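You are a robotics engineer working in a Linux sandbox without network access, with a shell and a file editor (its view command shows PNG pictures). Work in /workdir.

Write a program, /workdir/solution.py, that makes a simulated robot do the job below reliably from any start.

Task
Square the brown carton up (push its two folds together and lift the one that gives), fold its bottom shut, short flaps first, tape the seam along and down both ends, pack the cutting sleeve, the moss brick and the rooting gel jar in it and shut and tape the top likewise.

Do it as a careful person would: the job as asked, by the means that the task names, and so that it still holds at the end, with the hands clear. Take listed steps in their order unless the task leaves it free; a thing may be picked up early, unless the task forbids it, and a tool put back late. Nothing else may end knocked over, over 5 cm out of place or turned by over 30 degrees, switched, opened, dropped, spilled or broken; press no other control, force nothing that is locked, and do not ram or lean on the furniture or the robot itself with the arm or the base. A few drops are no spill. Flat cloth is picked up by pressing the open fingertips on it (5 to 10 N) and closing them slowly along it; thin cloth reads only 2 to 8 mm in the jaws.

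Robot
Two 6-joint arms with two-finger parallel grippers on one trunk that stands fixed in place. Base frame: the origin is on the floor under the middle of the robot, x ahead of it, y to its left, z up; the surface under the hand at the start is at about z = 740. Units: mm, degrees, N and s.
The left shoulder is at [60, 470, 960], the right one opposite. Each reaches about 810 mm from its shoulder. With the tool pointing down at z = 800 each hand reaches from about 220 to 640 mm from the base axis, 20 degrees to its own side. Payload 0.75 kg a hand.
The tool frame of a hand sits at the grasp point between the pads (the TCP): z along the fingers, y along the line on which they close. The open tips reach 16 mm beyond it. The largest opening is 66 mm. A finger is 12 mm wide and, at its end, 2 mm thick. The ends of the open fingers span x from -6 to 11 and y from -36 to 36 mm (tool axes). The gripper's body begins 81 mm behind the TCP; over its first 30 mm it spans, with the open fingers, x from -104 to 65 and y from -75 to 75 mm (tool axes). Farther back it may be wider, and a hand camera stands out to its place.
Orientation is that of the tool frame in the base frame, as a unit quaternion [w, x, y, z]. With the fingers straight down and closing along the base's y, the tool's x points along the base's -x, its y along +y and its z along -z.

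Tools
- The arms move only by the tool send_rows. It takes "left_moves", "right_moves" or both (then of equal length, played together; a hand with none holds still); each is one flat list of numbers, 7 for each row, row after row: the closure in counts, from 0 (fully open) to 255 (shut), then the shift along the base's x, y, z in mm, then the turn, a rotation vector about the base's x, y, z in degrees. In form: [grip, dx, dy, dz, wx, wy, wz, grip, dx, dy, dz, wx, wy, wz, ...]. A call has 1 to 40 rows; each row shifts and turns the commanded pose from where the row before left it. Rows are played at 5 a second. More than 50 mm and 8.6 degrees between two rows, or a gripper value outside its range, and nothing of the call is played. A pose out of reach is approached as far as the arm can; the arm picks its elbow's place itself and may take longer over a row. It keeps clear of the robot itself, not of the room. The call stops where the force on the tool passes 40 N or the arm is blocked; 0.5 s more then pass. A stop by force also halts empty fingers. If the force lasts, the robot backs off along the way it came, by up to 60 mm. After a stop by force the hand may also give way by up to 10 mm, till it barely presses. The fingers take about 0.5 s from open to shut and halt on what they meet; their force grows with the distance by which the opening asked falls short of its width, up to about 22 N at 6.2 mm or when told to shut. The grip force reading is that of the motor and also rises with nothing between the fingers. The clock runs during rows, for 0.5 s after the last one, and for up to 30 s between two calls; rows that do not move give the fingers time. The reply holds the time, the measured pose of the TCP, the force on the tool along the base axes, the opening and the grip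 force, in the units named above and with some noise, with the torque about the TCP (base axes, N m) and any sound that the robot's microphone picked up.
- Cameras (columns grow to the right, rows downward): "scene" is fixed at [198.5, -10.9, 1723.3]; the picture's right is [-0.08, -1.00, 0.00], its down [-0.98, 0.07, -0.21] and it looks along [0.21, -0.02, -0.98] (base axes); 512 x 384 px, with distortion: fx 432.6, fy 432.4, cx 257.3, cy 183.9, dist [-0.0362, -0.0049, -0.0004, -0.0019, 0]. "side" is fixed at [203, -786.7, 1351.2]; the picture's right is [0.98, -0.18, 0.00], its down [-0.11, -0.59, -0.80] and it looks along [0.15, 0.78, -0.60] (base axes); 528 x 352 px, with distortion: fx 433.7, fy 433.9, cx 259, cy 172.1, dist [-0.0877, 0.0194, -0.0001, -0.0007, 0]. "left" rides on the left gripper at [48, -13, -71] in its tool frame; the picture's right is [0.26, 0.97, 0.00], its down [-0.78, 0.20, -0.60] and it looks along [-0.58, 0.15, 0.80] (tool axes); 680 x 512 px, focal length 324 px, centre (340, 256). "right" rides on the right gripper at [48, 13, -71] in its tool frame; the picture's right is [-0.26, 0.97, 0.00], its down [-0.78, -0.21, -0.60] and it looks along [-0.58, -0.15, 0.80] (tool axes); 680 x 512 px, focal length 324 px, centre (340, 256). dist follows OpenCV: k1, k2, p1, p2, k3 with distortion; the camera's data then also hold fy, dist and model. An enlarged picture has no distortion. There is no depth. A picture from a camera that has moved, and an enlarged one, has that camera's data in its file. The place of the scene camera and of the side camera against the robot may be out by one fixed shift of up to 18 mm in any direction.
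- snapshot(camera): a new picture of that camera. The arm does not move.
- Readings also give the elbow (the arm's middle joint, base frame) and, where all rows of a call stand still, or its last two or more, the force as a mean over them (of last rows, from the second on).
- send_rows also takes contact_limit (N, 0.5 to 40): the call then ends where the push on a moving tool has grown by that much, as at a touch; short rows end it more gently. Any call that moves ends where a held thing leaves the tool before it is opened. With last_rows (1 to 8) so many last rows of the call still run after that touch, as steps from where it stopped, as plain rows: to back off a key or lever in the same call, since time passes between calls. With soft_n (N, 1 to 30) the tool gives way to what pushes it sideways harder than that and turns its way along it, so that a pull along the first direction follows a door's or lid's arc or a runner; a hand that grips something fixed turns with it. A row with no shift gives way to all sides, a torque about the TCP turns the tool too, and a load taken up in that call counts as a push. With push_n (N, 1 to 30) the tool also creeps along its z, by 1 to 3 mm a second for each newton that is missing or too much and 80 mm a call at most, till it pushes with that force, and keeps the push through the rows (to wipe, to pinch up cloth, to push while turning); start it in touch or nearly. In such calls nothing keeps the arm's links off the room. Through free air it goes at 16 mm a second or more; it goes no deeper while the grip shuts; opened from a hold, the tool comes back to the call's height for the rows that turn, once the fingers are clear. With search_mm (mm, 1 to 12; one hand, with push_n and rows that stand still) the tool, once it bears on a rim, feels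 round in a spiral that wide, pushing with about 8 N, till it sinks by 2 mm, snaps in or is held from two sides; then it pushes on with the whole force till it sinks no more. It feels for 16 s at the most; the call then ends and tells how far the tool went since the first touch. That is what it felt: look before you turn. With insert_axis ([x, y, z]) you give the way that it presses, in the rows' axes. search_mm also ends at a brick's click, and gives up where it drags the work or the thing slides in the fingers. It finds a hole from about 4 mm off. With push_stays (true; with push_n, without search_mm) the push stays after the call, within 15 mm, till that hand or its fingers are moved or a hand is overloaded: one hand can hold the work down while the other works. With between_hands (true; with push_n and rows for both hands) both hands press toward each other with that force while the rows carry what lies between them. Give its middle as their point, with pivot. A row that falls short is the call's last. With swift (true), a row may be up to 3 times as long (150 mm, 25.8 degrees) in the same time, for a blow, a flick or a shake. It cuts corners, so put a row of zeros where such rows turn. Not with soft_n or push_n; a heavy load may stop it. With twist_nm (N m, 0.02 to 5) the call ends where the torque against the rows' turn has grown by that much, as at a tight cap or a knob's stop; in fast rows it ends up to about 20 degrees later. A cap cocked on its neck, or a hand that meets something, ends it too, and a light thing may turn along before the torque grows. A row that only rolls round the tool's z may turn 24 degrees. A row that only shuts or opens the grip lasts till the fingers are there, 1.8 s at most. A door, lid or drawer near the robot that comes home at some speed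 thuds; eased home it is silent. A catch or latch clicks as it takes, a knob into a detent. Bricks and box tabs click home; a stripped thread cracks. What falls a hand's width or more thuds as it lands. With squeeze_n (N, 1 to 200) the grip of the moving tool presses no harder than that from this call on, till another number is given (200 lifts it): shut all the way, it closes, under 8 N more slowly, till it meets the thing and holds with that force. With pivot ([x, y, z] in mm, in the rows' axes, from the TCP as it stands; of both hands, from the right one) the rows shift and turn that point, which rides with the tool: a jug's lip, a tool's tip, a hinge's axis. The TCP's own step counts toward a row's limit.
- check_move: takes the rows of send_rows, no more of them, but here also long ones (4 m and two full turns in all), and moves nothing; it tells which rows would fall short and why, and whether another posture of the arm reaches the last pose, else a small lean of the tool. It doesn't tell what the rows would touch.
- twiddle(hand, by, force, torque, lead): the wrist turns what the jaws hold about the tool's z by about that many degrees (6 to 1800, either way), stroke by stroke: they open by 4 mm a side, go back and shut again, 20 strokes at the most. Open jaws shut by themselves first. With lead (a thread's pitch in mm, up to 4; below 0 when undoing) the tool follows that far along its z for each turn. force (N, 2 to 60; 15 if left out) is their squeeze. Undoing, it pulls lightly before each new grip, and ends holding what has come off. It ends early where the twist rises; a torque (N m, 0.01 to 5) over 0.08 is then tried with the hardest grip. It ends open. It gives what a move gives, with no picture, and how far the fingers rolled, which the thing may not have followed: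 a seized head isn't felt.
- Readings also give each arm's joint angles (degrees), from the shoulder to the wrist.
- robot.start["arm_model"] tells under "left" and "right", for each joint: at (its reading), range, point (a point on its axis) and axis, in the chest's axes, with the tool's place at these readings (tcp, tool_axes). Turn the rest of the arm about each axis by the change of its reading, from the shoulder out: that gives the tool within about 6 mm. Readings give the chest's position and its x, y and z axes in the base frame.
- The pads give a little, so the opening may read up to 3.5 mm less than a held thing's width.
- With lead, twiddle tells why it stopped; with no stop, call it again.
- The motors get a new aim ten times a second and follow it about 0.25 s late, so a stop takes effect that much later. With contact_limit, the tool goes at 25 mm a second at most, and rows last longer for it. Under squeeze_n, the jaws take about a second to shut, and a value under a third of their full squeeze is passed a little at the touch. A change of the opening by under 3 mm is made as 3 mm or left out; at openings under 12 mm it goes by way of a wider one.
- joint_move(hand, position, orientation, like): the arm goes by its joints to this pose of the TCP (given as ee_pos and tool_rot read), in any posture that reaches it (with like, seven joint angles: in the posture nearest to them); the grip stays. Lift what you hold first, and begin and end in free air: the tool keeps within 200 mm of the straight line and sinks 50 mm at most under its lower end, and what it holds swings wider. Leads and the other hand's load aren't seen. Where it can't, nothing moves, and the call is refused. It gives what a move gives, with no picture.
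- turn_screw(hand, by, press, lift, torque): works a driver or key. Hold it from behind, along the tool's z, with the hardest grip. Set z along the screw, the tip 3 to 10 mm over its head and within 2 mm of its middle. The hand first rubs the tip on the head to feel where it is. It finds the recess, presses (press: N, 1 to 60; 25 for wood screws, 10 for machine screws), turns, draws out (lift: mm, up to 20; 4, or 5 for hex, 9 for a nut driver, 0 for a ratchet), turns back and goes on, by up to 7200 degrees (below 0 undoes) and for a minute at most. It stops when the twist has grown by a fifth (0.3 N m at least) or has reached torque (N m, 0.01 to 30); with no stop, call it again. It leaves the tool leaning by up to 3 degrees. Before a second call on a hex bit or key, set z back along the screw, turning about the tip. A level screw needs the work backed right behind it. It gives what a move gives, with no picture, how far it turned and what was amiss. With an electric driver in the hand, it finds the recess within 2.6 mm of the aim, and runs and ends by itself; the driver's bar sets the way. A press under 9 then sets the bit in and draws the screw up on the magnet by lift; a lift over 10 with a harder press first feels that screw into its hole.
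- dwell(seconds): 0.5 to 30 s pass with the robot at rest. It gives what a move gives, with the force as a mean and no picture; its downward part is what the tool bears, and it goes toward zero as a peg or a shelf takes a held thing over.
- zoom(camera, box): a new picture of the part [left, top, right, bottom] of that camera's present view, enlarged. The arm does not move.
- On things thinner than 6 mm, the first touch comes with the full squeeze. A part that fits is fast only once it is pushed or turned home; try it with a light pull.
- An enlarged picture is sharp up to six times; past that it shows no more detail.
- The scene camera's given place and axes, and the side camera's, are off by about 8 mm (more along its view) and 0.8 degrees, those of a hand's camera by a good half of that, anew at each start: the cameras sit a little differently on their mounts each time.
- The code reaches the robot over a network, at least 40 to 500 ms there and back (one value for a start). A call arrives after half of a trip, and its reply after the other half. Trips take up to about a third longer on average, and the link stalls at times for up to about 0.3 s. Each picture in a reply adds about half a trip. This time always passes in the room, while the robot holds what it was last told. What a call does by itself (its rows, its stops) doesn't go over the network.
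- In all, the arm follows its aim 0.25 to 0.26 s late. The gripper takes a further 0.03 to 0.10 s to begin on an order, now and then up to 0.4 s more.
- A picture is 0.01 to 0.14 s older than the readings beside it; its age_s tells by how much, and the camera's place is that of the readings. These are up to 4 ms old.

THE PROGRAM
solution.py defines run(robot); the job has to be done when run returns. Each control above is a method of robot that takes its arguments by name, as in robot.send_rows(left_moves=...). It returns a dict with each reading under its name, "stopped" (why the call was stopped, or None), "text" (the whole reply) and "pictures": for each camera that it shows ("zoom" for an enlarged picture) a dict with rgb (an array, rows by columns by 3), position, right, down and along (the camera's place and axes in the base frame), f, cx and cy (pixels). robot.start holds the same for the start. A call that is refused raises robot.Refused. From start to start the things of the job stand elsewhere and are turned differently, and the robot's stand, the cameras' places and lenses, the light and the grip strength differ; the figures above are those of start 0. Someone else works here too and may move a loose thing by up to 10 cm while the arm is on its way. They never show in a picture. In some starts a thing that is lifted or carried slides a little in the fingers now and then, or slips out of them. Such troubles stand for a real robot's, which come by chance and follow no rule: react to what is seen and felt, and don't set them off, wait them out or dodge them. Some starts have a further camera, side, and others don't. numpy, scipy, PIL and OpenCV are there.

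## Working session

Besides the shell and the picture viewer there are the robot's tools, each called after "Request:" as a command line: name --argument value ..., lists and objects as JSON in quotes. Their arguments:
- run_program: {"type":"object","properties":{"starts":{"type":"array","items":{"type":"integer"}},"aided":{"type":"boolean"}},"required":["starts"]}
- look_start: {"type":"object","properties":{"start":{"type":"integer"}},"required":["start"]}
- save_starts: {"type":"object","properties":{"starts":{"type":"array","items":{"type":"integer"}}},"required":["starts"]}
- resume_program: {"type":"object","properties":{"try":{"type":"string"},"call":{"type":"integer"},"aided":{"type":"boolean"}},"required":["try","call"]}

Start 0 reads:
time_s: 0.0
left_ee_pos: [329.9, 128.2, 1018.0]
left_tool_rot: [-0.003, 0.001, 1.0, 0.003]
left_wrist_force: [0.2, -0.3, -0.1]
left_ft_torque: [-0.06, -0.02, 0.02]
left_gripper_width: 65.9
left_grip_force: 0.0
left_joint angles: [51.7, 15.6, 0.0, 77.3, 0.1, 87.7, 51.5]
left_elbow: [146.0, 362.0, 1233.0]
right_ee_pos: [370.3, -194.0, 1030.1]
right_tool_rot: [-0.005, -0.001, 1.0, -0.004]
right_wrist_force: [-0.4, -0.4, 0.2]
right_ft_torque: [0.0, 0.07, -0.01]
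right_gripper_width: 65.9
right_grip_force: 0.0
right_joint angles: [41.6, 11.5, 0.0, 80.8, 0.1, 88.4, 41.5]
right_elbow: [148.0, -392.0, 1242.0]
chest position: [0.0, -0.0, 960.1]
chest axes: [[1.0, 0.0, 0.0], [0.0, 1.0, 0.0], [0.0, 0.0, 1.0]]
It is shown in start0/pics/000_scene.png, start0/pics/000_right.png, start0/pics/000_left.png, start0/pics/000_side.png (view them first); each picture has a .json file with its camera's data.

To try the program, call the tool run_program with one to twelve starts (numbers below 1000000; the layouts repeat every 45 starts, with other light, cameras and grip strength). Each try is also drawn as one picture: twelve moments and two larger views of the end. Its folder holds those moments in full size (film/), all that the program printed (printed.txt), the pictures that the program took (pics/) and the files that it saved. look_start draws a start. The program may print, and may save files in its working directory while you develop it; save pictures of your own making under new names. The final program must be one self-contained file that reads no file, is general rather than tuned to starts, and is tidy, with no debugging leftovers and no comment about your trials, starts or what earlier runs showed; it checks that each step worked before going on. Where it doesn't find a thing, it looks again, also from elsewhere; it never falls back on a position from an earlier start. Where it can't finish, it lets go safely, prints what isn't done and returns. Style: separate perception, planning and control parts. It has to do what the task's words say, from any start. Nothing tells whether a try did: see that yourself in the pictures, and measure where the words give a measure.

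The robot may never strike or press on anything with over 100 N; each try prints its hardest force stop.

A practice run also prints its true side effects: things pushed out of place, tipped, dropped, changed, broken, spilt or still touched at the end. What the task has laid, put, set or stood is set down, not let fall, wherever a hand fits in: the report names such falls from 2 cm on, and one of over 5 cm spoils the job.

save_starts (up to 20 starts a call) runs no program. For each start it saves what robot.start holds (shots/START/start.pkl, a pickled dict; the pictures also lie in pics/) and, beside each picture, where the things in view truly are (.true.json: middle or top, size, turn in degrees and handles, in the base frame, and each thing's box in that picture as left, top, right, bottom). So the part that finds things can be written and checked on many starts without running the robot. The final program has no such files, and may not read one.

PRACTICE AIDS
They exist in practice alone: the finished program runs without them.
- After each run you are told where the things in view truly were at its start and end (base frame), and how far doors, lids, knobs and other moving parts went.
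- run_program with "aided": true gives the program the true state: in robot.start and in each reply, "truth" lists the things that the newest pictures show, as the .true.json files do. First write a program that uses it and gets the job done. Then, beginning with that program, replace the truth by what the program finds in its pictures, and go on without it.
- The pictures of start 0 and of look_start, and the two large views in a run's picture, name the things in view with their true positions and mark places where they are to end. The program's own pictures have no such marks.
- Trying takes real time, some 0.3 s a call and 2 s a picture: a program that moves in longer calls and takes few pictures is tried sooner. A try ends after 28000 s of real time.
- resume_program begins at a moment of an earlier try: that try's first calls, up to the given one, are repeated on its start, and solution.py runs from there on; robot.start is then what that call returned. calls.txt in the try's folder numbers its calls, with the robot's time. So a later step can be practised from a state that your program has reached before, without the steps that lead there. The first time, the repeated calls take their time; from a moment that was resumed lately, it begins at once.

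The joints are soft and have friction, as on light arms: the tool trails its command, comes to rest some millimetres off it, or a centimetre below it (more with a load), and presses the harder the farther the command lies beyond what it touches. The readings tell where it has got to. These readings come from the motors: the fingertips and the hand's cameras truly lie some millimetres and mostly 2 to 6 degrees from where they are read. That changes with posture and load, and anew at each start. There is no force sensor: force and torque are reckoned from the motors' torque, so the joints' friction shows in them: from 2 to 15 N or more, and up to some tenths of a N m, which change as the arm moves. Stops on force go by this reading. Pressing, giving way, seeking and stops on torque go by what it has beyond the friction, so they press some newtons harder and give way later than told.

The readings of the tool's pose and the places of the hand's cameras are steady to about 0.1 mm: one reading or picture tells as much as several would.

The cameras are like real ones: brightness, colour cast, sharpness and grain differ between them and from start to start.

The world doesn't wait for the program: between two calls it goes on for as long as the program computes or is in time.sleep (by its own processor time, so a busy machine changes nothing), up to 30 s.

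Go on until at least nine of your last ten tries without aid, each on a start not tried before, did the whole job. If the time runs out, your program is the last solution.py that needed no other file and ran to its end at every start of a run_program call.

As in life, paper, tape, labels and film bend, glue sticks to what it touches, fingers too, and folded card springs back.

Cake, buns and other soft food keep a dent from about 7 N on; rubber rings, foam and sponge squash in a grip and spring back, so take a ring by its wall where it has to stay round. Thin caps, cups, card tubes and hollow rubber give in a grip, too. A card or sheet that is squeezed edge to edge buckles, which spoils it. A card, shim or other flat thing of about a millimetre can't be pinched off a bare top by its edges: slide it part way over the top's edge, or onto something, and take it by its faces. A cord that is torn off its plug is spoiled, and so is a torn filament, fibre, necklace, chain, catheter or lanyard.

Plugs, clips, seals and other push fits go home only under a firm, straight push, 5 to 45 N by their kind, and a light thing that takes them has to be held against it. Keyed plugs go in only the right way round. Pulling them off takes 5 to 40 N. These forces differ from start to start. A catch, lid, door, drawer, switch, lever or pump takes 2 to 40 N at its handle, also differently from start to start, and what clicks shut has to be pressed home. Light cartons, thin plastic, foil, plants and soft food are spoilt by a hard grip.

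```bash
cd /workdir; ls -laR . | head -50; cat start0/pics/*.json; nproc; free -g
```

```text
.:
total 16
drwxr-xr-x  4 agent agent 4096 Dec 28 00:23 .
drwxr-xr-x 22 root  root  4096 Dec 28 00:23 ..
drwxr-xr-x  2 agent agent 4096 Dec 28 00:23 pics
drwxr-xr-x  3 agent agent 4096 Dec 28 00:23 start0

./pics:
total 8
drwxr-xr-x 2 agent agent 4096 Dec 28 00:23 .
drwxr-xr-x 4 agent agent 4096 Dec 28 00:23 ..

./start0:
total 12
drwxr-xr-x 3 agent agent 4096 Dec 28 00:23 .
drwxr-xr-x 4 agent agent 4096 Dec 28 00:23 ..
drwxr-xr-x 2 agent agent 4096 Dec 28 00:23 pics

./start0/pics:
total 1600
drwxr-xr-x 2 agent agent   4096 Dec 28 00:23 .
drwxr-xr-x 3 agent agent   4096 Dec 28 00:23 ..
-rw-r--r-- 1 agent agent    195 Jan  1  1970 000_left.json
-rw-r--r-- 1 agent agent 573006 Jan  1  1970 000_left.png
-rw-r--r-- 1 agent agent    199 Jan  1  1970 000_right.json
-rw-r--r-- 1 agent agent 495204 Jan  1  1970 000_right.png
-rw-r--r-- 1 agent agent    278 Jan  1  1970 000_scene.json
-rw-r--r-- 1 agent agent 262343 Jan  1  1970 000_scene.png
-rw-r--r-- 1 agent agent    277 Jan  1  1970 000_side.json
-rw-r--r-- 1 agent agent 276218 Jan  1  1970 000_side.png
{"position": [282.2, 114.4, 1089.6], "right": [-0.2551, 0.9668, 0.0109], "down": [0.7808, 0.1994, 0.592], "along": [0.5702, 0.1595, -0.8059], "f": 324.0, "cx": 340.0, "cy": 256.0, "age_s": 0.037}{"position": [323.0, -180.9, 1101.4], "right": [0.2529, 0.9674, -0.0091], "down": [0.7826, -0.1991, 0.5899], "along": [0.5689, -0.1563, -0.8074], "f": 324.0, "cx": 340.0, "cy": 256.0, "age_s": 0.037}{"position": [198.5, -10.9, 1723.3], "right": [-0.0761, -0.9971, 0.0], "down": [-0.9753, 0.0744, -0.2078], "along": [0.2072, -0.0158, -0.9782], "f": 432.6, "cx": 257.3, "cy": 183.9, "fy": 432.4, "dist": [-0.0362, -0.0049, -0.0004, -0.0019, 0], "model":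 "radial", "age_s": 0.052}{"position": [203.0, -786.7, 1351.2], "right": [0.9828, -0.1849, 0.0], "down": [-0.1118, -0.5942, -0.7965], "along": [0.1473, 0.7828, -0.6046], "f": 433.7, "cx": 259.0, "cy": 172.1, "fy": 433.9, "dist": [-0.0877, 0.0194, -0.0001, -0.0007, 0], "model": "radial", "age_s": 0.024}2
               total        used        free      shared  buff/cache   available
Mem:               3           0           3           0           0           3
Swap:              0           0           0
```

View /workdir/start0/pics/000_scene.png

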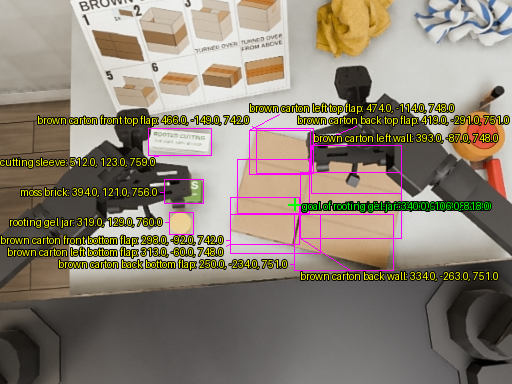

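View /workdir/start0/pics/000_side.png

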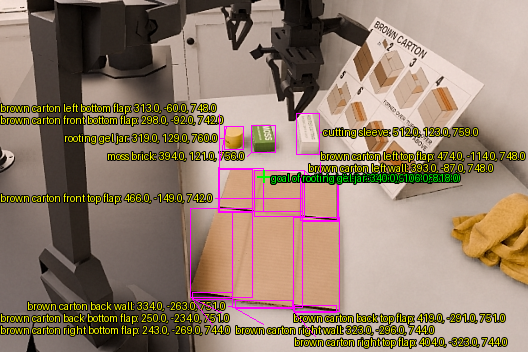

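View /workdir/start0/pics/000_left.png

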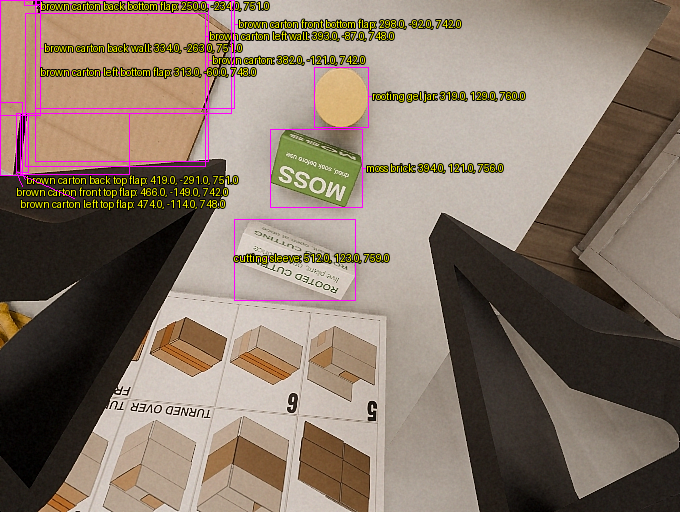

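View /workdir/start0/pics/000_right.png

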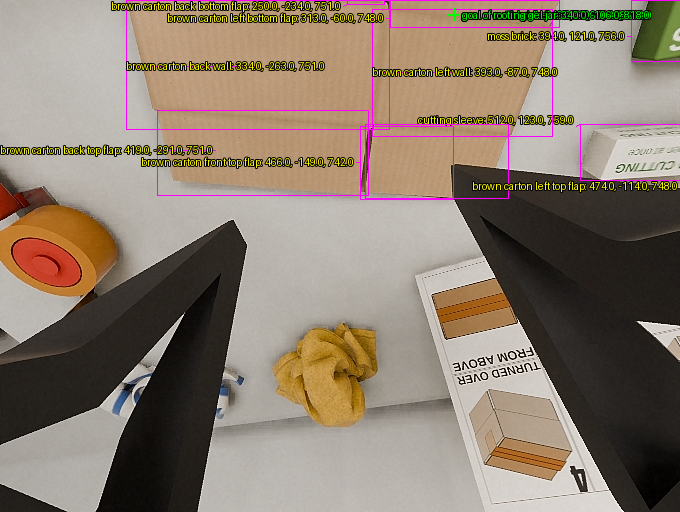

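Request:
save_starts --starts '[0,1,2,3,4,5,6,7,8,9,10,11,12,13,14,15,16,17,18,19]'

```text
shots/0: start.pkl, pics/000_scene.true.json, pics/000_right.true.json, pics/000_left.true.json, pics/000_side.true.json
shots/1: start.pkl, pics/000_scene.true.json, pics/000_right.true.json, pics/000_left.true.json, pics/000_side.true.json
shots/2: start.pkl, pics/000_scene.true.json, pics/000_right.true.json, pics/000_left.true.json, pics/000_side.true.json
shots/3: start.pkl, pics/000_scene.true.json, pics/000_right.true.json, pics/000_left.true.json, pics/000_side.true.json
shots/4: start.pkl, pics/000_scene.true.json, pics/000_right.true.json, pics/000_left.true.json, pics/000_side.true.json
shots/5: start.pkl, pics/000_scene.true.json, pics/000_right.true.json, pics/000_left.true.json, pics/000_side.true.json
shots/6: start.pkl, pics/000_scene.true.json, pics/000_right.true.json, pics/000_left.true.json, pics/000_side.true.json
shots/7: start.pkl, pics/000_scene.true.json, pics/000_right.true.json, pics/000_left.true.json, pics/000_side.true.json
shots/8: start.pkl, pics/000_scene.true.json, pics/000_right.true.json, pics/000_left.true.json, pics/000_side.true.json
shots/9: start.pkl, pics/000_scene.true.json, pics/000_right.true.json, pics/000_left.true.json, pics/000_side.true.json
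shots/10: start.pkl, pics/000_scene.true.json, pics/000_right.true.json, pics/000_left.true.json, pics/000_side.true.json
shots/11: start.pkl, pics/000_scene.true.json, pics/000_right.true.json, pics/000_left.true.json, pics/000_side.true.json
shots/12: start.pkl, pics/000_scene.true.json, pics/000_right.true.json, pics/000_left.true.json, pics/000_side.true.json
shots/13: start.pkl, pics/000_scene.true.json, pics/000_right.true.json, pics/000_left.true.json, pics/000_side.true.json
shots/14: start.pkl, pics/000_scene.true.json, pics/000_right.true.json, pics/000_left.true.json, pics/000_side.true.json
shots/15: start.pkl, pics/000_scene.true.json, pics/000_right.true.json, pics/000_left.true.json, pics/000_side.true.json
shots/16: start.pkl, pics/000_scene.true.json, pics/000_right.true.json, pics/000_left.true.json, pics/000_side.true.json
shots/17: start.pkl, pics/000_scene.true.json, pics/000_right.true.json, pics/000_left.true.json, pics/000_side.true.json
shots/18: start.pkl, pics/000_scene.true.json, pics/000_right.true.json, pics/000_left.true.json, pics/000_side.true.json
shots/19: start.pkl, pics/000_scene.true.json, pics/000_right.true.json, pics/000_left.true.json, pics/000_side.true.json
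```

Request:
look_start --start 1

```text
time_s: 0.0
left_ee_pos: [399.3, 264.5, 1003.0]
left_tool_rot: [-0.005, 0.0, 1.0, 0.003]
left_wrist_force: [0.4, -0.3, 0.4]
left_ft_torque: [0.04, -0.04, -0.02]
left_gripper_width: 66.1
left_grip_force: 0.1
left_joint angles: [31.2, 8.3, 0.0, 90.4, 0.0, 82.0, 31.1]
left_elbow: [147.9, 417.1, 1247.9]
right_ee_pos: [334.5, -115.4, 1050.8]
right_tool_rot: [-0.003, -0.001, 1.0, -0.004]
right_wrist_force: [0.3, 0.3, -0.3]
right_ft_torque: [0.03, -0.04, 0.03]
right_gripper_width: 66.1
right_grip_force: 0.0
right_joint angles: [52.2, 18.5, 0.0, 66.7, 0.0, 95.5, 52.1]
right_elbow: [152.9, -350.3, 1225.9]
chest position: [0.1, -0.0, 960.0]
chest axes: [[1.0, 0.0, 0.0], [0.0, 1.0, 0.0], [0.0, 0.0, 1.0]]
pictures: runs/002_start1/pics/000_scene.png, runs/002_start1/pics/000_right.png, runs/002_start1/pics/000_left.png, runs/002_start1/pics/000_side.png
```

```bash
cd /workdir; cat shots/0/pics/000_scene.true.json | python3 -m json.tool | tr -d ' \n' | sed 's/},{/},\n{/g'; echo; ls shots/0 shots/0/pics; python3 -c "
import pickle
d=pickle.load(open('shots/0/start.pkl','rb'))
for k,v in d.items():
    if k!='pictures': print(k,v)
print(d['pictures']['scene'].keys())
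"
```

```text
{"time_s":0.0,"things":[{"name":"browncarton","centre":[382.0,-121.0,742.0],"size":[220.0,101.0,4.0],"yaw":-109.0,"tilt":0,"foot_top_z":[740.0,743.0]},
{"name":"cuttingsleeve","centre":[512.0,123.0,759.0],"size":[140.0,42.0,38.0],"yaw":-100.0,"tilt":0,"foot_top_z":[740.0,778.0],"box":[148,128,211,155]},
{"name":"browncartoninside","top":[340.0,-106.0,818.0],"size":[208.0,138.0],"yaw":-109.0},
{"name":"mossbrick","centre":[394.0,121.0,756.0],"size":[85.0,52.0,32.0],"yaw":-95.0,"tilt":0,"foot_top_z":[740.0,772.0],"box":[164,179,203,203]},
{"name":"rootinggeljar","centre":[319.0,129.0,760.0],"size":[48.0,48.0,40.0],"yaw":-95.0,"tilt":0,"foot_top_z":[740.0,780.0],"box":[169,212,193,234]},
{"name":"browncartonbackwall","centre":[334.0,-263.0,751.0],"moves":"turns","axis":[-0.95,0.32,0.0],"pivot":[299.0,-367.0,749.0],"now":178.0,"shut_open":[90.0,0.0],"box":[300,172,401,238]},
{"name":"browncartonbacktopflap","centre":[419.0,-291.0,751.0],"handles":[[447.0,-300.0,751.0]],"moves":"turns","axis":[0.32,0.95,0.0],"pivot":[382.0,-279.0,751.0],"now":0.0,"shut_open":[90.0,0.0],"box":[311,145,401,193]},
{"name":"browncartonleftwall","centre":[393.0,-87.0,748.0],"moves":"turns","axis":[-0.95,0.32,0.0],"pivot":[369.0,-158.0,749.0],"now":2.0,"shut_open":[90.0,0.0],"box":[237,159,309,213]},
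{"name":"browncartonbackbottomflap","centre":[250.0,-234.0,751.0],"handles":[[211.0,-259.0,751.0]],"moves":"turns","axis":[-0.32,-0.95,0.0],"pivot":[286.0,-247.0,751.0],"now":0.0,"shut_open":[90.0,0.0],"box":[294,214,393,270]},
{"name":"browncartonrightwall","centre":[323.0,-296.0,744.0],"moves":"turns","axis":[-0.95,0.32,0.0],"pivot":[347.0,-225.0,743.0],"now":2.0,"shut_open":[90.0,0.0]},
{"name":"browncartonfronttopflap","centre":[466.0,-149.0,742.0],"handles":[[494.0,-158.0,742.0]],"moves":"turns","axis":[-0.32,-0.95,0.0],"pivot":[430.0,-137.0,742.0],"now":0.0,"shut_open":[90.0,0.0],"box":[256,128,313,173]},
{"name":"browncartonlefttopflap","centre":[474.0,-114.0,748.0],"handles":[[502.0,-124.0,748.0]],"moves":"turns","axis":[0.32,0.95,-0.03],"pivot":[438.0,-102.0,748.0],"now":0.0,"shut_open":[90.0,0.0],"box":[249,130,310,174]},
{"name":"browncartonfrontbottomflap","centre":[298.0,-92.0,742.0],"handles":[[281.0,-49.0,742.0]],"moves":"turns","axis":[0.32,0.95,0.0],"pivot":[334.0,-104.0,742.0],"now":0.0,"shut_open":[90.0,0.0],"box":[230,214,320,253]},
{"name":"browncartonrighttopflap","centre":[404.0,-323.0,744.0],"handles":[[432.0,-332.0,744.0]],"moves":"turns","axis":[-0.32,-0.95,0.03],"pivot":[368.0,-311.0,744.0],"now":-0.0,"shut_open":[90.0,0.0]},
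{"name":"browncartonleftbottomflap","centre":[313.0,-60.0,748.0],"handles":[[277.0,-73.0,749.0]],"moves":"turns","axis":[-0.32,-0.95,0.03],"pivot":[349.0,-72.0,748.0],"now":0.0,"shut_open":[90.0,0.0],"box":[230,197,299,244]},
{"name":"browncartonrightbottomflap","centre":[243.0,-269.0,744.0],"handles":[[222.0,-237.0,744.0]],"moves":"turns","axis":[0.32,0.95,-0.03],"pivot":[279.0,-281.0,744.0],"now":-0.0,"shut_open":[90.0,0.0]}]}
shots/0:
pics
start.pkl

shots/0/pics:
000_left.json
000_left.png
000_left.true.json
000_right.json
000_right.png
000_right.true.json
000_scene.json
000_scene.png
000_scene.true.json
000_side.json
000_side.png
000_side.true.json
stopped None
text time_s: 0.0
left_ee_pos: [329.9, 128.2, 1018.0]
left_tool_rot: [-0.003, 0.001, 1.0, 0.003]
left_wrist_force: [0.2, -0.3, -0.1]
left_ft_torque: [-0.06, -0.02, 0.02]
left_gripper_width: 65.9
left_grip_force: 0.0
left_joint angles: [51.7, 15.6, 0.0, 77.3, 0.1, 87.7, 51.5]
left_elbow: [146.0, 362.0, 1233.0]
right_ee_pos: [370.3, -194.0, 1030.1]
right_tool_rot: [-0.005, -0.001, 1.0, -0.004]
right_wrist_force: [-0.4, -0.4, 0.2]
right_ft_torque: [0.0, 0.07, -0.01]
right_gripper_width: 65.9
right_grip_force: 0.0
right_joint angles: [41.6, 11.5, 0.0, 80.8, 0.1, 88.4, 41.5]
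right_elbow: [148.0, -392.0, 1242.0]
chest position: [0.0, -0.0, 960.1]
chest axes: [[1.0, 0.0, 0.0], [0.0, 1.0, 0.0], [0.0, 0.0, 1.0]]
time_s 0.0
left_ee_pos [329.9, 128.2, 1018.0]
left_tool_rot [-0.003, 0.001, 1.0, 0.003]
left_wrist_force [0.2, -0.3, -0.1]
left_ft_torque [-0.06, -0.02, 0.02]
left_gripper_width 65.9
left_grip_force 0.0
left_joint angles [51.7, 15.6, 0.0, 77.3, 0.1, 87.7, 51.5]
left_elbow [146.0, 362.0, 1233.0]
right_ee_pos [370.3, -194.0, 1030.1]
right_tool_rot [-0.005, -0.001, 1.0, -0.004]
right_wrist_force [-0.4, -0.4, 0.2]
right_ft_torque [0.0, 0.07, -0.01]
right_gripper_width 65.9
right_grip_force 0.0
right_joint angles [41.6, 11.5, 0.0, 80.8, 0.1, 88.4, 41.5]
right_elbow [148.0, -392.0, 1242.0]
chest position [0.0, -0.0, 960.1]
chest axes [[1.0, 0.0, 0.0], [0.0, 1.0, 0.0], [0.0, 0.0, 1.0]]
arm_model {'left': {'at': [51.67, 15.6, 0.0, 77.31, 0.11, 87.74, 51.49], 'range': [[-175.0, 175.0], [-104.0, 70.0], [0.0, 0.0], [2.0, 178.0], [-175.0, 175.0], [-105.0, 126.0], [-175.0, 175.0]], 'point': [[60.0, 470.0, -48.0], [60.0, 470.0, 0.0], [60.0, 470.0, 0.0], [145.6, 361.7, 272.9], [269.5, 205.1, 262.8], [331.4, 126.7, 257.8], [330.5, 127.5, 153.0]], 'axis': [[0.0, 0.0, -1.0], [0.7844, 0.6202, 0.0], [0.0, 0.0, 0.0], [0.7844, 0.6202, 0.0], [-0.6194, 0.7834, 0.0506], [0.7844, 0.6203, -0.0019], [0.0085, -0.0077, 0.9999]], 'slides': [False, False, False, False, False, False, False], 'tcp': [329.8, 128.2, 58.0], 'tool_axes': [[-1.0, 0.0022, 0.0077], [0.0022, 1.0, 0.0076], [-0.0077, 0.0077, -0.9999]]}, 'right': {'at': [41.62, 11.49, 0.0, 80.83, 0.06, 88.44, 41.48], 'range': [[-175.0, 175.0], [-104.0, 70.0], [0.0, 0.0], [2.0, 178.0], [-175.0, 175.0], [-105.0, 126.0], [-175.0, 175.0]], 'point': [[60.0, -470.0, -48.1], [60.0, -470.0, 0.0], [60.0, -470.0, 0.0], [148.3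, -391.6, 282.1], [297.7, -258.8, 274.0], [372.4, -192.5, 270.0], [371.3, -193.3, 165.2]], 'axis': [[0.0, 0.0, 1.0], [-0.6641, 0.7476, 0.0], [0.0, 0.0, 0.0], [-0.6641, 0.7476, 0.0], [0.747, 0.6636, -0.0405], [-0.6641, 0.7476, 0.001], [-0.0106, -0.008, -0.9999]], 'slides': [False, False, False, False, False, False, False], 'tcp': [370.4, -194.1, 70.3], 'tool_axes': [[-1.0, -0.0015, 0.0098], [-0.0016, 1.0, -0.008], [-0.0098, -0.008, -0.9999]]}}
dict_keys(['position', 'right', 'down', 'along', 'f', 'cx', 'cy', 'fy', 'dist', 'model', 'age_s', 'rgb'])
```

Request:
save_starts --starts '[20,21,22,23,24,25,26,27,28,29,30,31,32,33,34,35,36,37,38,39]'

```text
shots/20: start.pkl, pics/000_scene.true.json, pics/000_right.true.json, pics/000_left.true.json, pics/000_side.true.json
shots/21: start.pkl, pics/000_scene.true.json, pics/000_right.true.json, pics/000_left.true.json, pics/000_side.true.json
shots/22: start.pkl, pics/000_scene.true.json, pics/000_right.true.json, pics/000_left.true.json, pics/000_side.true.json
shots/23: start.pkl, pics/000_scene.true.json, pics/000_right.true.json, pics/000_left.true.json, pics/000_side.true.json
shots/24: start.pkl, pics/000_scene.true.json, pics/000_right.true.json, pics/000_left.true.json, pics/000_side.true.json
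shots/25: start.pkl, pics/000_scene.true.json, pics/000_right.true.json, pics/000_left.true.json, pics/000_side.true.json
shots/26: start.pkl, pics/000_scene.true.json, pics/000_right.true.json, pics/000_left.true.json, pics/000_side.true.json
shots/27: start.pkl, pics/000_scene.true.json, pics/000_right.true.json, pics/000_left.true.json, pics/000_side.true.json
shots/28: start.pkl, pics/000_scene.true.json, pics/000_right.true.json, pics/000_left.true.json, pics/000_side.true.json
shots/29: start.pkl, pics/000_scene.true.json, pics/000_right.true.json, pics/000_left.true.json, pics/000_side.true.json
shots/30: start.pkl, pics/000_scene.true.json, pics/000_right.true.json, pics/000_left.true.json, pics/000_side.true.json
shots/31: start.pkl, pics/000_scene.true.json, pics/000_right.true.json, pics/000_left.true.json, pics/000_side.true.json
shots/32: start.pkl, pics/000_scene.true.json, pics/000_right.true.json, pics/000_left.true.json, pics/000_side.true.json
shots/33: start.pkl, pics/000_scene.true.json, pics/000_right.true.json, pics/000_left.true.json, pics/000_side.true.json
shots/34: start.pkl, pics/000_scene.true.json, pics/000_right.true.json, pics/000_left.true.json, pics/000_side.true.json
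shots/35: start.pkl, pics/000_scene.true.json, pics/000_right.true.json, pics/000_left.true.json, pics/000_side.true.json
shots/36: start.pkl, pics/000_scene.true.json, pics/000_right.true.json, pics/000_left.true.json, pics/000_side.true.json
shots/37: start.pkl, pics/000_scene.true.json, pics/000_right.true.json, pics/000_left.true.json, pics/000_side.true.json
shots/38: start.pkl, pics/000_scene.true.json, pics/000_right.true.json, pics/000_left.true.json, pics/000_side.true.json
shots/39: start.pkl, pics/000_scene.true.json, pics/000_right.true.json, pics/000_left.true.json, pics/000_side.true.json
```

Request:
save_starts --starts '[40,41,42,43,44,45,46,47]'

```text
shots/40: start.pkl, pics/000_scene.true.json, pics/000_right.true.json, pics/000_left.true.json, pics/000_side.true.json
shots/41: start.pkl, pics/000_scene.true.json, pics/000_right.true.json, pics/000_left.true.json, pics/000_side.true.json
shots/42: start.pkl, pics/000_scene.true.json, pics/000_right.true.json, pics/000_left.true.json, pics/000_side.true.json
shots/43: start.pkl, pics/000_scene.true.json, pics/000_right.true.json, pics/000_left.true.json, pics/000_side.true.json
shots/44: start.pkl, pics/000_scene.true.json, pics/000_right.true.json, pics/000_left.true.json, pics/000_side.true.json
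shots/45: start.pkl, pics/000_scene.true.json, pics/000_right.true.json, pics/000_left.true.json, pics/000_side.true.json
shots/46: start.pkl, pics/000_scene.true.json, pics/000_right.true.json, pics/000_left.true.json, pics/000_side.true.json
shots/47: start.pkl, pics/000_scene.true.json, pics/000_right.true.json, pics/000_left.true.json, pics/000_side.true.json
```

```bash
cd /workdir; mkdir -p tools view; cat > tools/mont.py <<'E'
import pickle,numpy as np,cv2,sys
def mont(cam,starts,out,cols=4,sc=1.0):
    ims=[]
    for s in starts:
        d=pickle.load(open(f'shots/{s}/start.pkl','rb'))
        if cam in d['pictures']:
            im=d['pictures'][cam]['rgb'][:,:,::-1].copy()
        else: im=np.zeros((352,528,3),np.uint8)
        im=cv2.resize(im,None,fx=sc,fy=sc,interpolation=cv2.INTER_AREA)
        cv2.putText(im,str(s),(5,25),0,0.9,(0,0,255),2)
        ims.append(im)
    h=max(i.shape[0] for i in ims);w=max(i.shape[1] for i in ims)
    rows=(len(ims)+cols-1)//cols
    M=np.zeros((rows*h,cols*w,3),np.uint8)
    for k,i in enumerate(ims):
        M[k//cols*h:k//cols*h+i.shape[0],k%cols*w:k%cols*w+i.shape[1]]=i
    cv2.imwrite(out,M)
mont('scene',range(0,12),'view/m0.png',4)
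mont('scene',range(12,24),'view/m1.png',4)
mont('scene',range(24,36),'view/m2.png',4)
mont('scene',range(36,48),'view/m3.png',4)
E
python3 tools/mont.py; python3 - <<'E'
import json,pickle
for s in range(48):
    T={}
    for c in ['scene','left','right','side']:
        try:
            for t in json.load(open(f'/workdir/shots/{s}/pics/000_{c}.true.json'))['things']: T[t['name']]=t
        except Exception as e: pass
    d=pickle.load(open(f'/workdir/shots/{s}/start.pkl','rb'))
    o=[]
    for n,t in T.items():
        if 'flap' in n or 'wall' in n: continue
        o.append(f"{n[:14]} {[int(x) for x in t.get('centre',t.get('top'))]} {[int(x) for x in t['size']]} {t['yaw']:.0f}")
    print(s,'side' in d['pictures'],' | '.join(o))
E
```

```text
0 True brown carton [382, -121, 742] [220, 101, 4] -109 | cutting sleeve [512, 123, 759] [140, 42, 38] -100 | brown carton i [340, -106, 818] [208, 138] -109 | moss brick [394, 121, 756] [85, 52, 32] -95 | rooting gel ja [319, 129, 760] [48, 48, 40] -95
1 True brown carton [456, -34, 742] [220, 101, 4] -83 | cutting sleeve [550, 180, 759] [140, 42, 38] -79 | brown carton i [412, -40, 818] [208, 138] -83 | moss brick [453, 156, 756] [85, 52, 32] -78 | rooting gel ja [372, 176, 760] [48, 48, 40] -78 | carton leaflet [757, 160, 873] [420, 193, 265] -78
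2 True brown carton [436, -61, 742] [220, 101, 4] -97 | cutting sleeve [561, 154, 759] [140, 42, 38] -89 | brown carton i [391, -55, 818] [208, 138] -97 | moss brick [468, 136, 756] [85, 52, 32] -88 | rooting gel ja [372, 160, 760] [48, 48, 40] -87
3 True brown carton [428, -191, 742] [220, 101, 4] -106 | cutting sleeve [558, 13, 759] [140, 42, 38] -86 | brown carton i [385, -179, 818] [208, 138] -106 | moss brick [440, -9, 756] [85, 52, 32] -90 | rooting gel ja [361, 13, 760] [48, 48, 40] -96 | red tape gun [486, -683, 769] [307, 125, 58] -26
4 True brown carton [474, -281, 742] [220, 101, 4] -99 | cutting sleeve [558, 2, 759] [140, 42, 38] -90 | brown carton i [430, -274, 818] [208, 138] -99 | moss brick [450, 21, 756] [85, 52, 32] -71 | rooting gel ja [366, -1, 760] [48, 48, 40] -100 | carton leaflet [738, -63, 873] [420, 193, 265] -96 | red tape gun [428, -669, 769] [307, 125, 58] -4
5 True brown carton [430, -195, 742] [220, 101, 4] -90 | cutting sleeve [560, 70, 759] [140, 42, 38] -90 | brown carton i [385, -195, 818] [208, 138] -90 | moss brick [460, 70, 756] [85, 52, 32] -90 | rooting gel ja [360, 70, 760] [48, 48, 40] -90
6 True brown carton [418, -122, 742] [220, 101, 4] -89 | cutting sleeve [556, 115, 759] [140, 42, 38] -87 | brown carton i [373, -123, 818] [208, 138] -89 | moss brick [456, 180, 756] [85, 52, 32] -109 | rooting gel ja [368, 141, 760] [48, 48, 40] -94
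7 True brown carton [388, -233, 742] [220, 101, 4] -113 | cutting sleeve [513, 70, 759] [140, 42, 38] -112 | brown carton i [347, -216, 818] [208, 138] -113 | moss brick [419, 42, 756] [85, 52, 32] -90 | rooting gel ja [328, 83, 760] [48, 48, 40] -78
8 True brown carton [412, -128, 742] [220, 101, 4] -116 | cutting sleeve [552, 91, 759] [140, 42, 38] -73 | brown carton i [372, -109, 818] [208, 138] -116 | moss brick [448, 63, 756] [85, 52, 32] -91 | rooting gel ja [376, 86, 760] [48, 48, 40] -72
9 True brown carton [458, -78, 742] [220, 101, 4] -114 | cutting sleeve [547, 289, 759] [140, 42, 38] -88 | brown carton i [417, -60, 818] [208, 138] -114 | moss brick [462, 221, 756] [85, 52, 32] -76 | rooting gel ja [375, 269, 760] [48, 48, 40] -78Traceback (most recent call last):
  File "<stdin>", line 12, in <module>
KeyError: 'size'
```

View /workdir/view/m0.png

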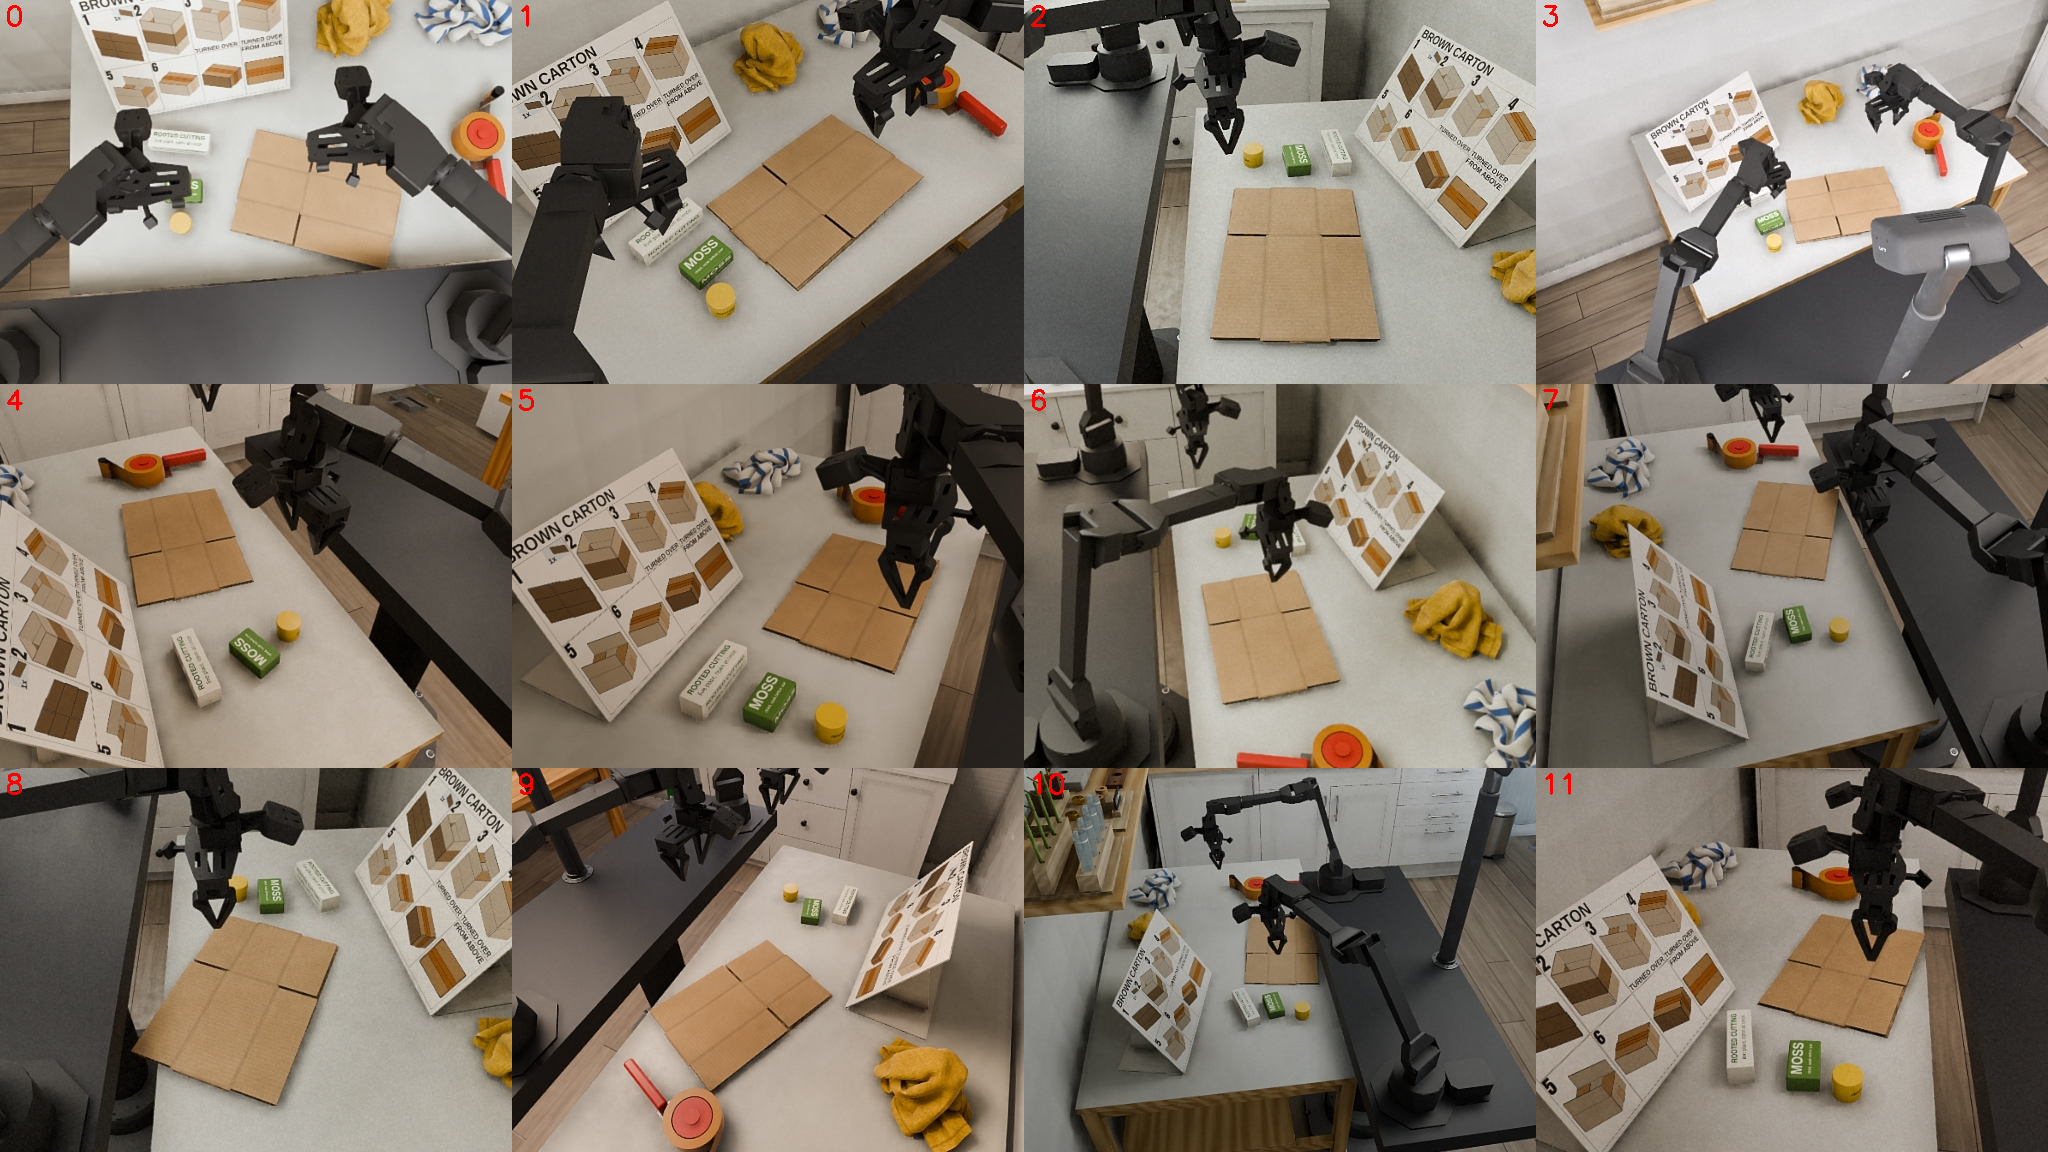

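```bash
cd /workdir; python3 - <<'E'
import json,pickle
for s in range(48):
    T={}
    for c in ['scene','left','right','side']:
        try:
            for t in json.load(open(f'/workdir/shots/{s}/pics/000_{c}.true.json'))['things']: T[t['name']]=t
        except Exception as e: pass
    d=pickle.load(open(f'/workdir/shots/{s}/start.pkl','rb'))
    o=[]
    for n,t in T.items():
        if 'flap' in n or 'wall' in n or 'inside' in n: continue
        o.append(f"{n[:10]} {[int(x) for x in t.get('centre',t.get('top'))]} {t.get('yaw',0):.0f}")
    print(s,'side' in d['pictures'],' | '.join(o))
    if s in (3,10,): print([t for n,t in T.items() if 'tape' in n or 'size' not in t and 'flap' not in n and 'wall' not in n])
E
```

```text
0 True brown cart [382, -121, 742] -109 | cutting sl [512, 123, 759] -100 | moss brick [394, 121, 756] -95 | rooting ge [319, 129, 760] -95
1 True brown cart [456, -34, 742] -83 | cutting sl [550, 180, 759] -79 | moss brick [453, 156, 756] -78 | rooting ge [372, 176, 760] -78 | carton lea [757, 160, 873] -78
2 True brown cart [436, -61, 742] -97 | cutting sl [561, 154, 759] -89 | moss brick [468, 136, 756] -88 | rooting ge [372, 160, 760] -87
3 True brown cart [428, -191, 742] -106 | cutting sl [558, 13, 759] -86 | moss brick [440, -9, 756] -90 | rooting ge [361, 13, 760] -96 | red tape g [486, -683, 769] -26
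[{'name': 'red tape gun', 'centre': [486.0, -683.0, 769.0], 'size': [307.0, 125.0, 58.0], 'yaw': -26.0, 'tilt': 0, 'foot_top_z': [740.0, 798.0], 'handles': [[395.0, -657.0, 769.0]], 'box': [407, 97, 474, 175]}]
4 True brown cart [474, -281, 742] -99 | cutting sl [558, 2, 759] -90 | moss brick [450, 21, 756] -71 | rooting ge [366, -1, 760] -100 | carton lea [738, -63, 873] -96 | red tape g [428, -669, 769] -4
5 True brown cart [430, -195, 742] -90 | cutting sl [560, 70, 759] -90 | moss brick [460, 70, 756] -90 | rooting ge [360, 70, 760] -90
6 True brown cart [418, -122, 742] -89 | cutting sl [556, 115, 759] -87 | moss brick [456, 180, 756] -109 | rooting ge [368, 141, 760] -94
7 True brown cart [388, -233, 742] -113 | cutting sl [513, 70, 759] -112 | moss brick [419, 42, 756] -90 | rooting ge [328, 83, 760] -78
8 True brown cart [412, -128, 742] -116 | cutting sl [552, 91, 759] -73 | moss brick [448, 63, 756] -91 | rooting ge [376, 86, 760] -72
9 True brown cart [458, -78, 742] -114 | cutting sl [547, 289, 759] -88 | moss brick [462, 221, 756] -76 | rooting ge [375, 269, 760] -78
10 True brown cart [307, -167, 742] -98 | cutting sl [451, 46, 759] -74 | moss brick [363, 46, 756] -81 | rooting ge [279, 87, 760] -82 | red tape g [312, -613, 769] -7 | yellow t-s [758, -376, 772] 0 | carton lea [690, 40, 873] -102 | tea towel [756, -682, 763] 0
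[{'name': 'red tape gun', 'centre': [312.0, -613.0, 769.0], 'size': [307.0, 125.0, 58.0], 'yaw': -7.0, 'tilt': 0, 'foot_top_z': [740.0, 798.0], 'handles': [[217.0, -620.0, 769.0]], 'box': [437, 292, 531, 357]}, {'name': 'yellow t-shirt', 'centre': [758.0, -376.0, 772.0], 'corners': [[657.0, -325.0, 744.0], [805.0, -493.0, 748.0], [857.0, -420.0, 742.0], [687.0, -276.0, 744.0]], 'top_z': 851.0, 'own_corners': [[679.0, -380.0, 741.0], [751.0, -372.0, 741.0], [807.0, -474.0, 741.0], [703.0, -299.0, 741.0]], 'lies_open': 0.2, 'neck': [842.0, -398.0, 745.0], 'box': [420, 158, 477, 197]}, {'name': 'tea towel', 'centre': [756.0, -682.0, 763.0], 'corners': [[700.0, -802.0, 761.0], [819.0, -822.0, 741.0], [870.0, -635.0, 753.0], [716.0, -562.0, 756.0]], 'top_z': 816.0, 'own_corners': [[766.0, -544.0, 741.0], [687.0, -689.0, 741.0], [828.0, -790.0, 741.0], [834.0, -650.0, 752.0]], 'lies_open': 0.23, 'box': [490, 190, 533, 239]}]
11 True brown cart [407, -182, 742] -102 | cutting sl [551, 28, 759] -74 | moss brick [437, 53, 756] -83 | rooting ge [366, 84, 760] -93 | red tape g [418, -620, 769] 18 | carton lea [740, 48, 873] -101
12 True brown cart [427, -119, 742] -81 | cutting sl [498, 191, 759] -88 | moss brick [405, 213, 756] -87 | rooting ge [320, 217, 760] -108 | red tape g [367, -465, 769] 19 | carton lea [691, 140, 873] -100
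13 True brown cart [398, -235, 742] -98 | cutting sl [515, 47, 759] -95 | moss brick [412, 34, 756] -71 | rooting ge [322, 89, 760] -93 | carton lea [678, 92, 873] -84 | red tape g [370, -591, 769] 12
14 True cutting sl [562, 68, 759] -93 | moss brick [465, 52, 756] -91 | rooting ge [362, 79, 760] -85
15 True brown cart [376, -133, 742] -100 | cutting sl [506, 68, 759] -109 | moss brick [418, 70, 756] -91 | rooting ge [324, 115, 760] -69 | carton lea [685, 66, 873] -85 | red tape g [459, -546, 769] -16
16 True brown cart [433, -102, 742] -100 | cutting sl [550, 104, 759] -81 | moss brick [462, 121, 756] -90 | rooting ge [367, 118, 760] -93 | carton lea [733, 72, 873] -102
17 True brown cart [411, -132, 742] -92 | cutting sl [562, 66, 759] -95 | moss brick [454, 41, 756] -89 | rooting ge [364, 70, 760] -81
18 True brown cart [472, -168, 742] -82 | cutting sl [595, 61, 759] -93 | moss brick [497, 45, 756] -79 | rooting ge [417, 71, 760] -87
19 True brown cart [427, -98, 742] -94 | cutting sl [563, 161, 759] -102 | moss brick [473, 174, 756] -78 | rooting ge [374, 161, 760] -103
20 True brown cart [381, -202, 742] -111 | cutting sl [517, -10, 759] -93 | moss brick [424, 19, 756] -90 | rooting ge [317, 8, 760] -97 | red tape g [446, -625, 769] -12 | carton lea [701, 42, 873] -94
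21 True brown cart [373, -171, 742] -61 | cutting sl [512, 83, 759] -121 | moss brick [402, 82, 756] -91 | rooting ge [319, 129, 760] -123
22 True brown cart [434, -70, 742] -112 | cutting sl [557, 200, 759] -90 | moss brick [435, 199, 756] -86 | rooting ge [363, 205, 760] -90 | carton lea [742, 112, 873] -102
23 True brown cart [375, -129, 742] -88 | cutting sl [503, 94, 759] -98 | moss brick [405, 116, 756] -83 | rooting ge [317, 86, 760] -82 | carton lea [715, 116, 873] -99
24 True brown cart [427, -92, 742] -94 | cutting sl [564, 170, 759] -83 | moss brick [439, 140, 756] -87 | rooting ge [366, 146, 760] -84
25 True brown cart [371, -78, 742] -89 | cutting sl [502, 122, 759] -92 | moss brick [395, 124, 756] -88 | rooting ge [317, 103, 760] -68 | red tape g [358, -555, 769] -6 | carton lea [718, 86, 873] -96
26 True brown cart [359, -230, 742] -78 | cutting sl [510, 0, 759] -79 | moss brick [407, -28, 756] -111 | rooting ge [325, 9, 760] -86 | red tape g [403, -665, 769] -16
27 True brown cart [425, -45, 742] -71 | cutting sl [564, 149, 759] -89 | moss brick [462, 177, 756] -97 | rooting ge [377, 151, 760] -80
28 True brown cart [462, -91, 742] -64 | cutting sl [605, 148, 759] -87 | moss brick [519, 144, 756] -113 | rooting ge [412, 177, 760] -96
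29 True brown cart [405, -139, 742] -87 | cutting sl [563, 121, 759] -99 | moss brick [475, 184, 756] -90 | rooting ge [374, 173, 760] -80 | red tape g [456, -508, 769] -12 | carton lea [784, 47, 873] -95
30 True brown cart [478, -24, 742] -96 | cutting sl [566, 240, 759] -80 | moss brick [478, 228, 756] -93 | rooting ge [378, 228, 760] -96 | carton lea [766, 143, 873] -96
31 True brown cart [353, -138, 742] -102 | cutting sl [510, 122, 759] -73 | moss brick [414, 91, 756] -100 | rooting ge [329, 131, 760] -91
32 True brown cart [394, -153, 742] -103 | cutting sl [508, 99, 759] -90 | moss brick [393, 84, 756] -104 | rooting ge [311, 129, 760] -94 | carton lea [682, 130, 873] -80
33 True brown cart [428, -28, 742] -78 | cutting sl [560, 177, 759] -83 | moss brick [468, 169, 756] -113 | rooting ge [364, 163, 760] -99 | carton lea [724, 195, 873] -91
34 True brown cart [356, -83, 742] -93 | cutting sl [513, 131, 759] -97 | moss brick [413, 177, 756] -112 | rooting ge [314, 146, 760] -86 | red tape g [435, -486, 769] -6
35 True brown cart [416, -72, 742] -104 | cutting sl [558, 150, 759] -94 | moss brick [456, 217, 756] -95 | rooting ge [376, 214, 760] -74
36 True brown cart [361, -230, 742] -80 | cutting sl [499, 28, 759] -80 | moss brick [414, 12, 756] -93 | rooting ge [324, 27, 760] -57 | red tape g [394, -671, 769] -3 | carton lea [704, 27, 873] -77
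37 True brown cart [448, -76, 742] -110 | cutting sl [565, 170, 759] -111 | moss brick [447, 158, 756] -66 | rooting ge [362, 184, 760] -83 | carton lea [737, 118, 873] -89
38 True brown cart [372, -159, 742] -91 | cutting sl [495, 98, 759] -74 | moss brick [412, 131, 756] -89 | rooting ge [311, 109, 760] -94 | red tape g [384, -584, 769] 11 | carton lea [699, 26, 873] -81
39 True brown cart [488, -129, 742] -76 | cutting sl [600, 137, 759] -90 | moss brick [512, 70, 756] -93 | rooting ge [425, 95, 760] -87
40 True brown cart [404, -166, 742] -113 | cutting sl [513, 84, 759] -109 | moss brick [398, 136, 756] -92 | rooting ge [318, 108, 760] -101
41 True brown cart [456, -228, 742] -93 | cutting sl [601, 27, 759] -80 | moss brick [494, 57, 756] -91 | rooting ge [418, 47, 760] -66
42 True brown cart [456, -189, 742] -100 | cutting sl [546, 37, 759] -90 | moss brick [448, 12, 756] -72 | rooting ge [361, 6, 760] -83 | red tape g [513, -632, 769] 22
43 True brown cart [430, -145, 742] -90 | cutting sl [560, 120, 759] -90 | moss brick [460, 120, 756] -90 | rooting ge [360, 120, 760] -90 | red tape g [470, -560, 769] 0
44 True brown cart [430, -145, 742] -90 | cutting sl [560, 120, 759] -90 | moss brick [460, 120, 756] -90 | rooting ge [360, 120, 760] -90
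45 True brown cart [382, -121, 742] -109 | cutting sl [512, 123, 759] -100 | moss brick [394, 121, 756] -95 | rooting ge [319, 129, 760] -95 | carton lea [704, 69, 873] -83
46 True brown cart [456, -34, 742] -83 | cutting sl [550, 180, 759] -79 | moss brick [453, 156, 756] -78 | rooting ge [372, 176, 760] -78
47 True brown cart [436, -61, 742] -97 | cutting sl [561, 154, 759] -89 | moss brick [468, 136, 756] -88 | rooting ge [372, 160, 760] -87
```

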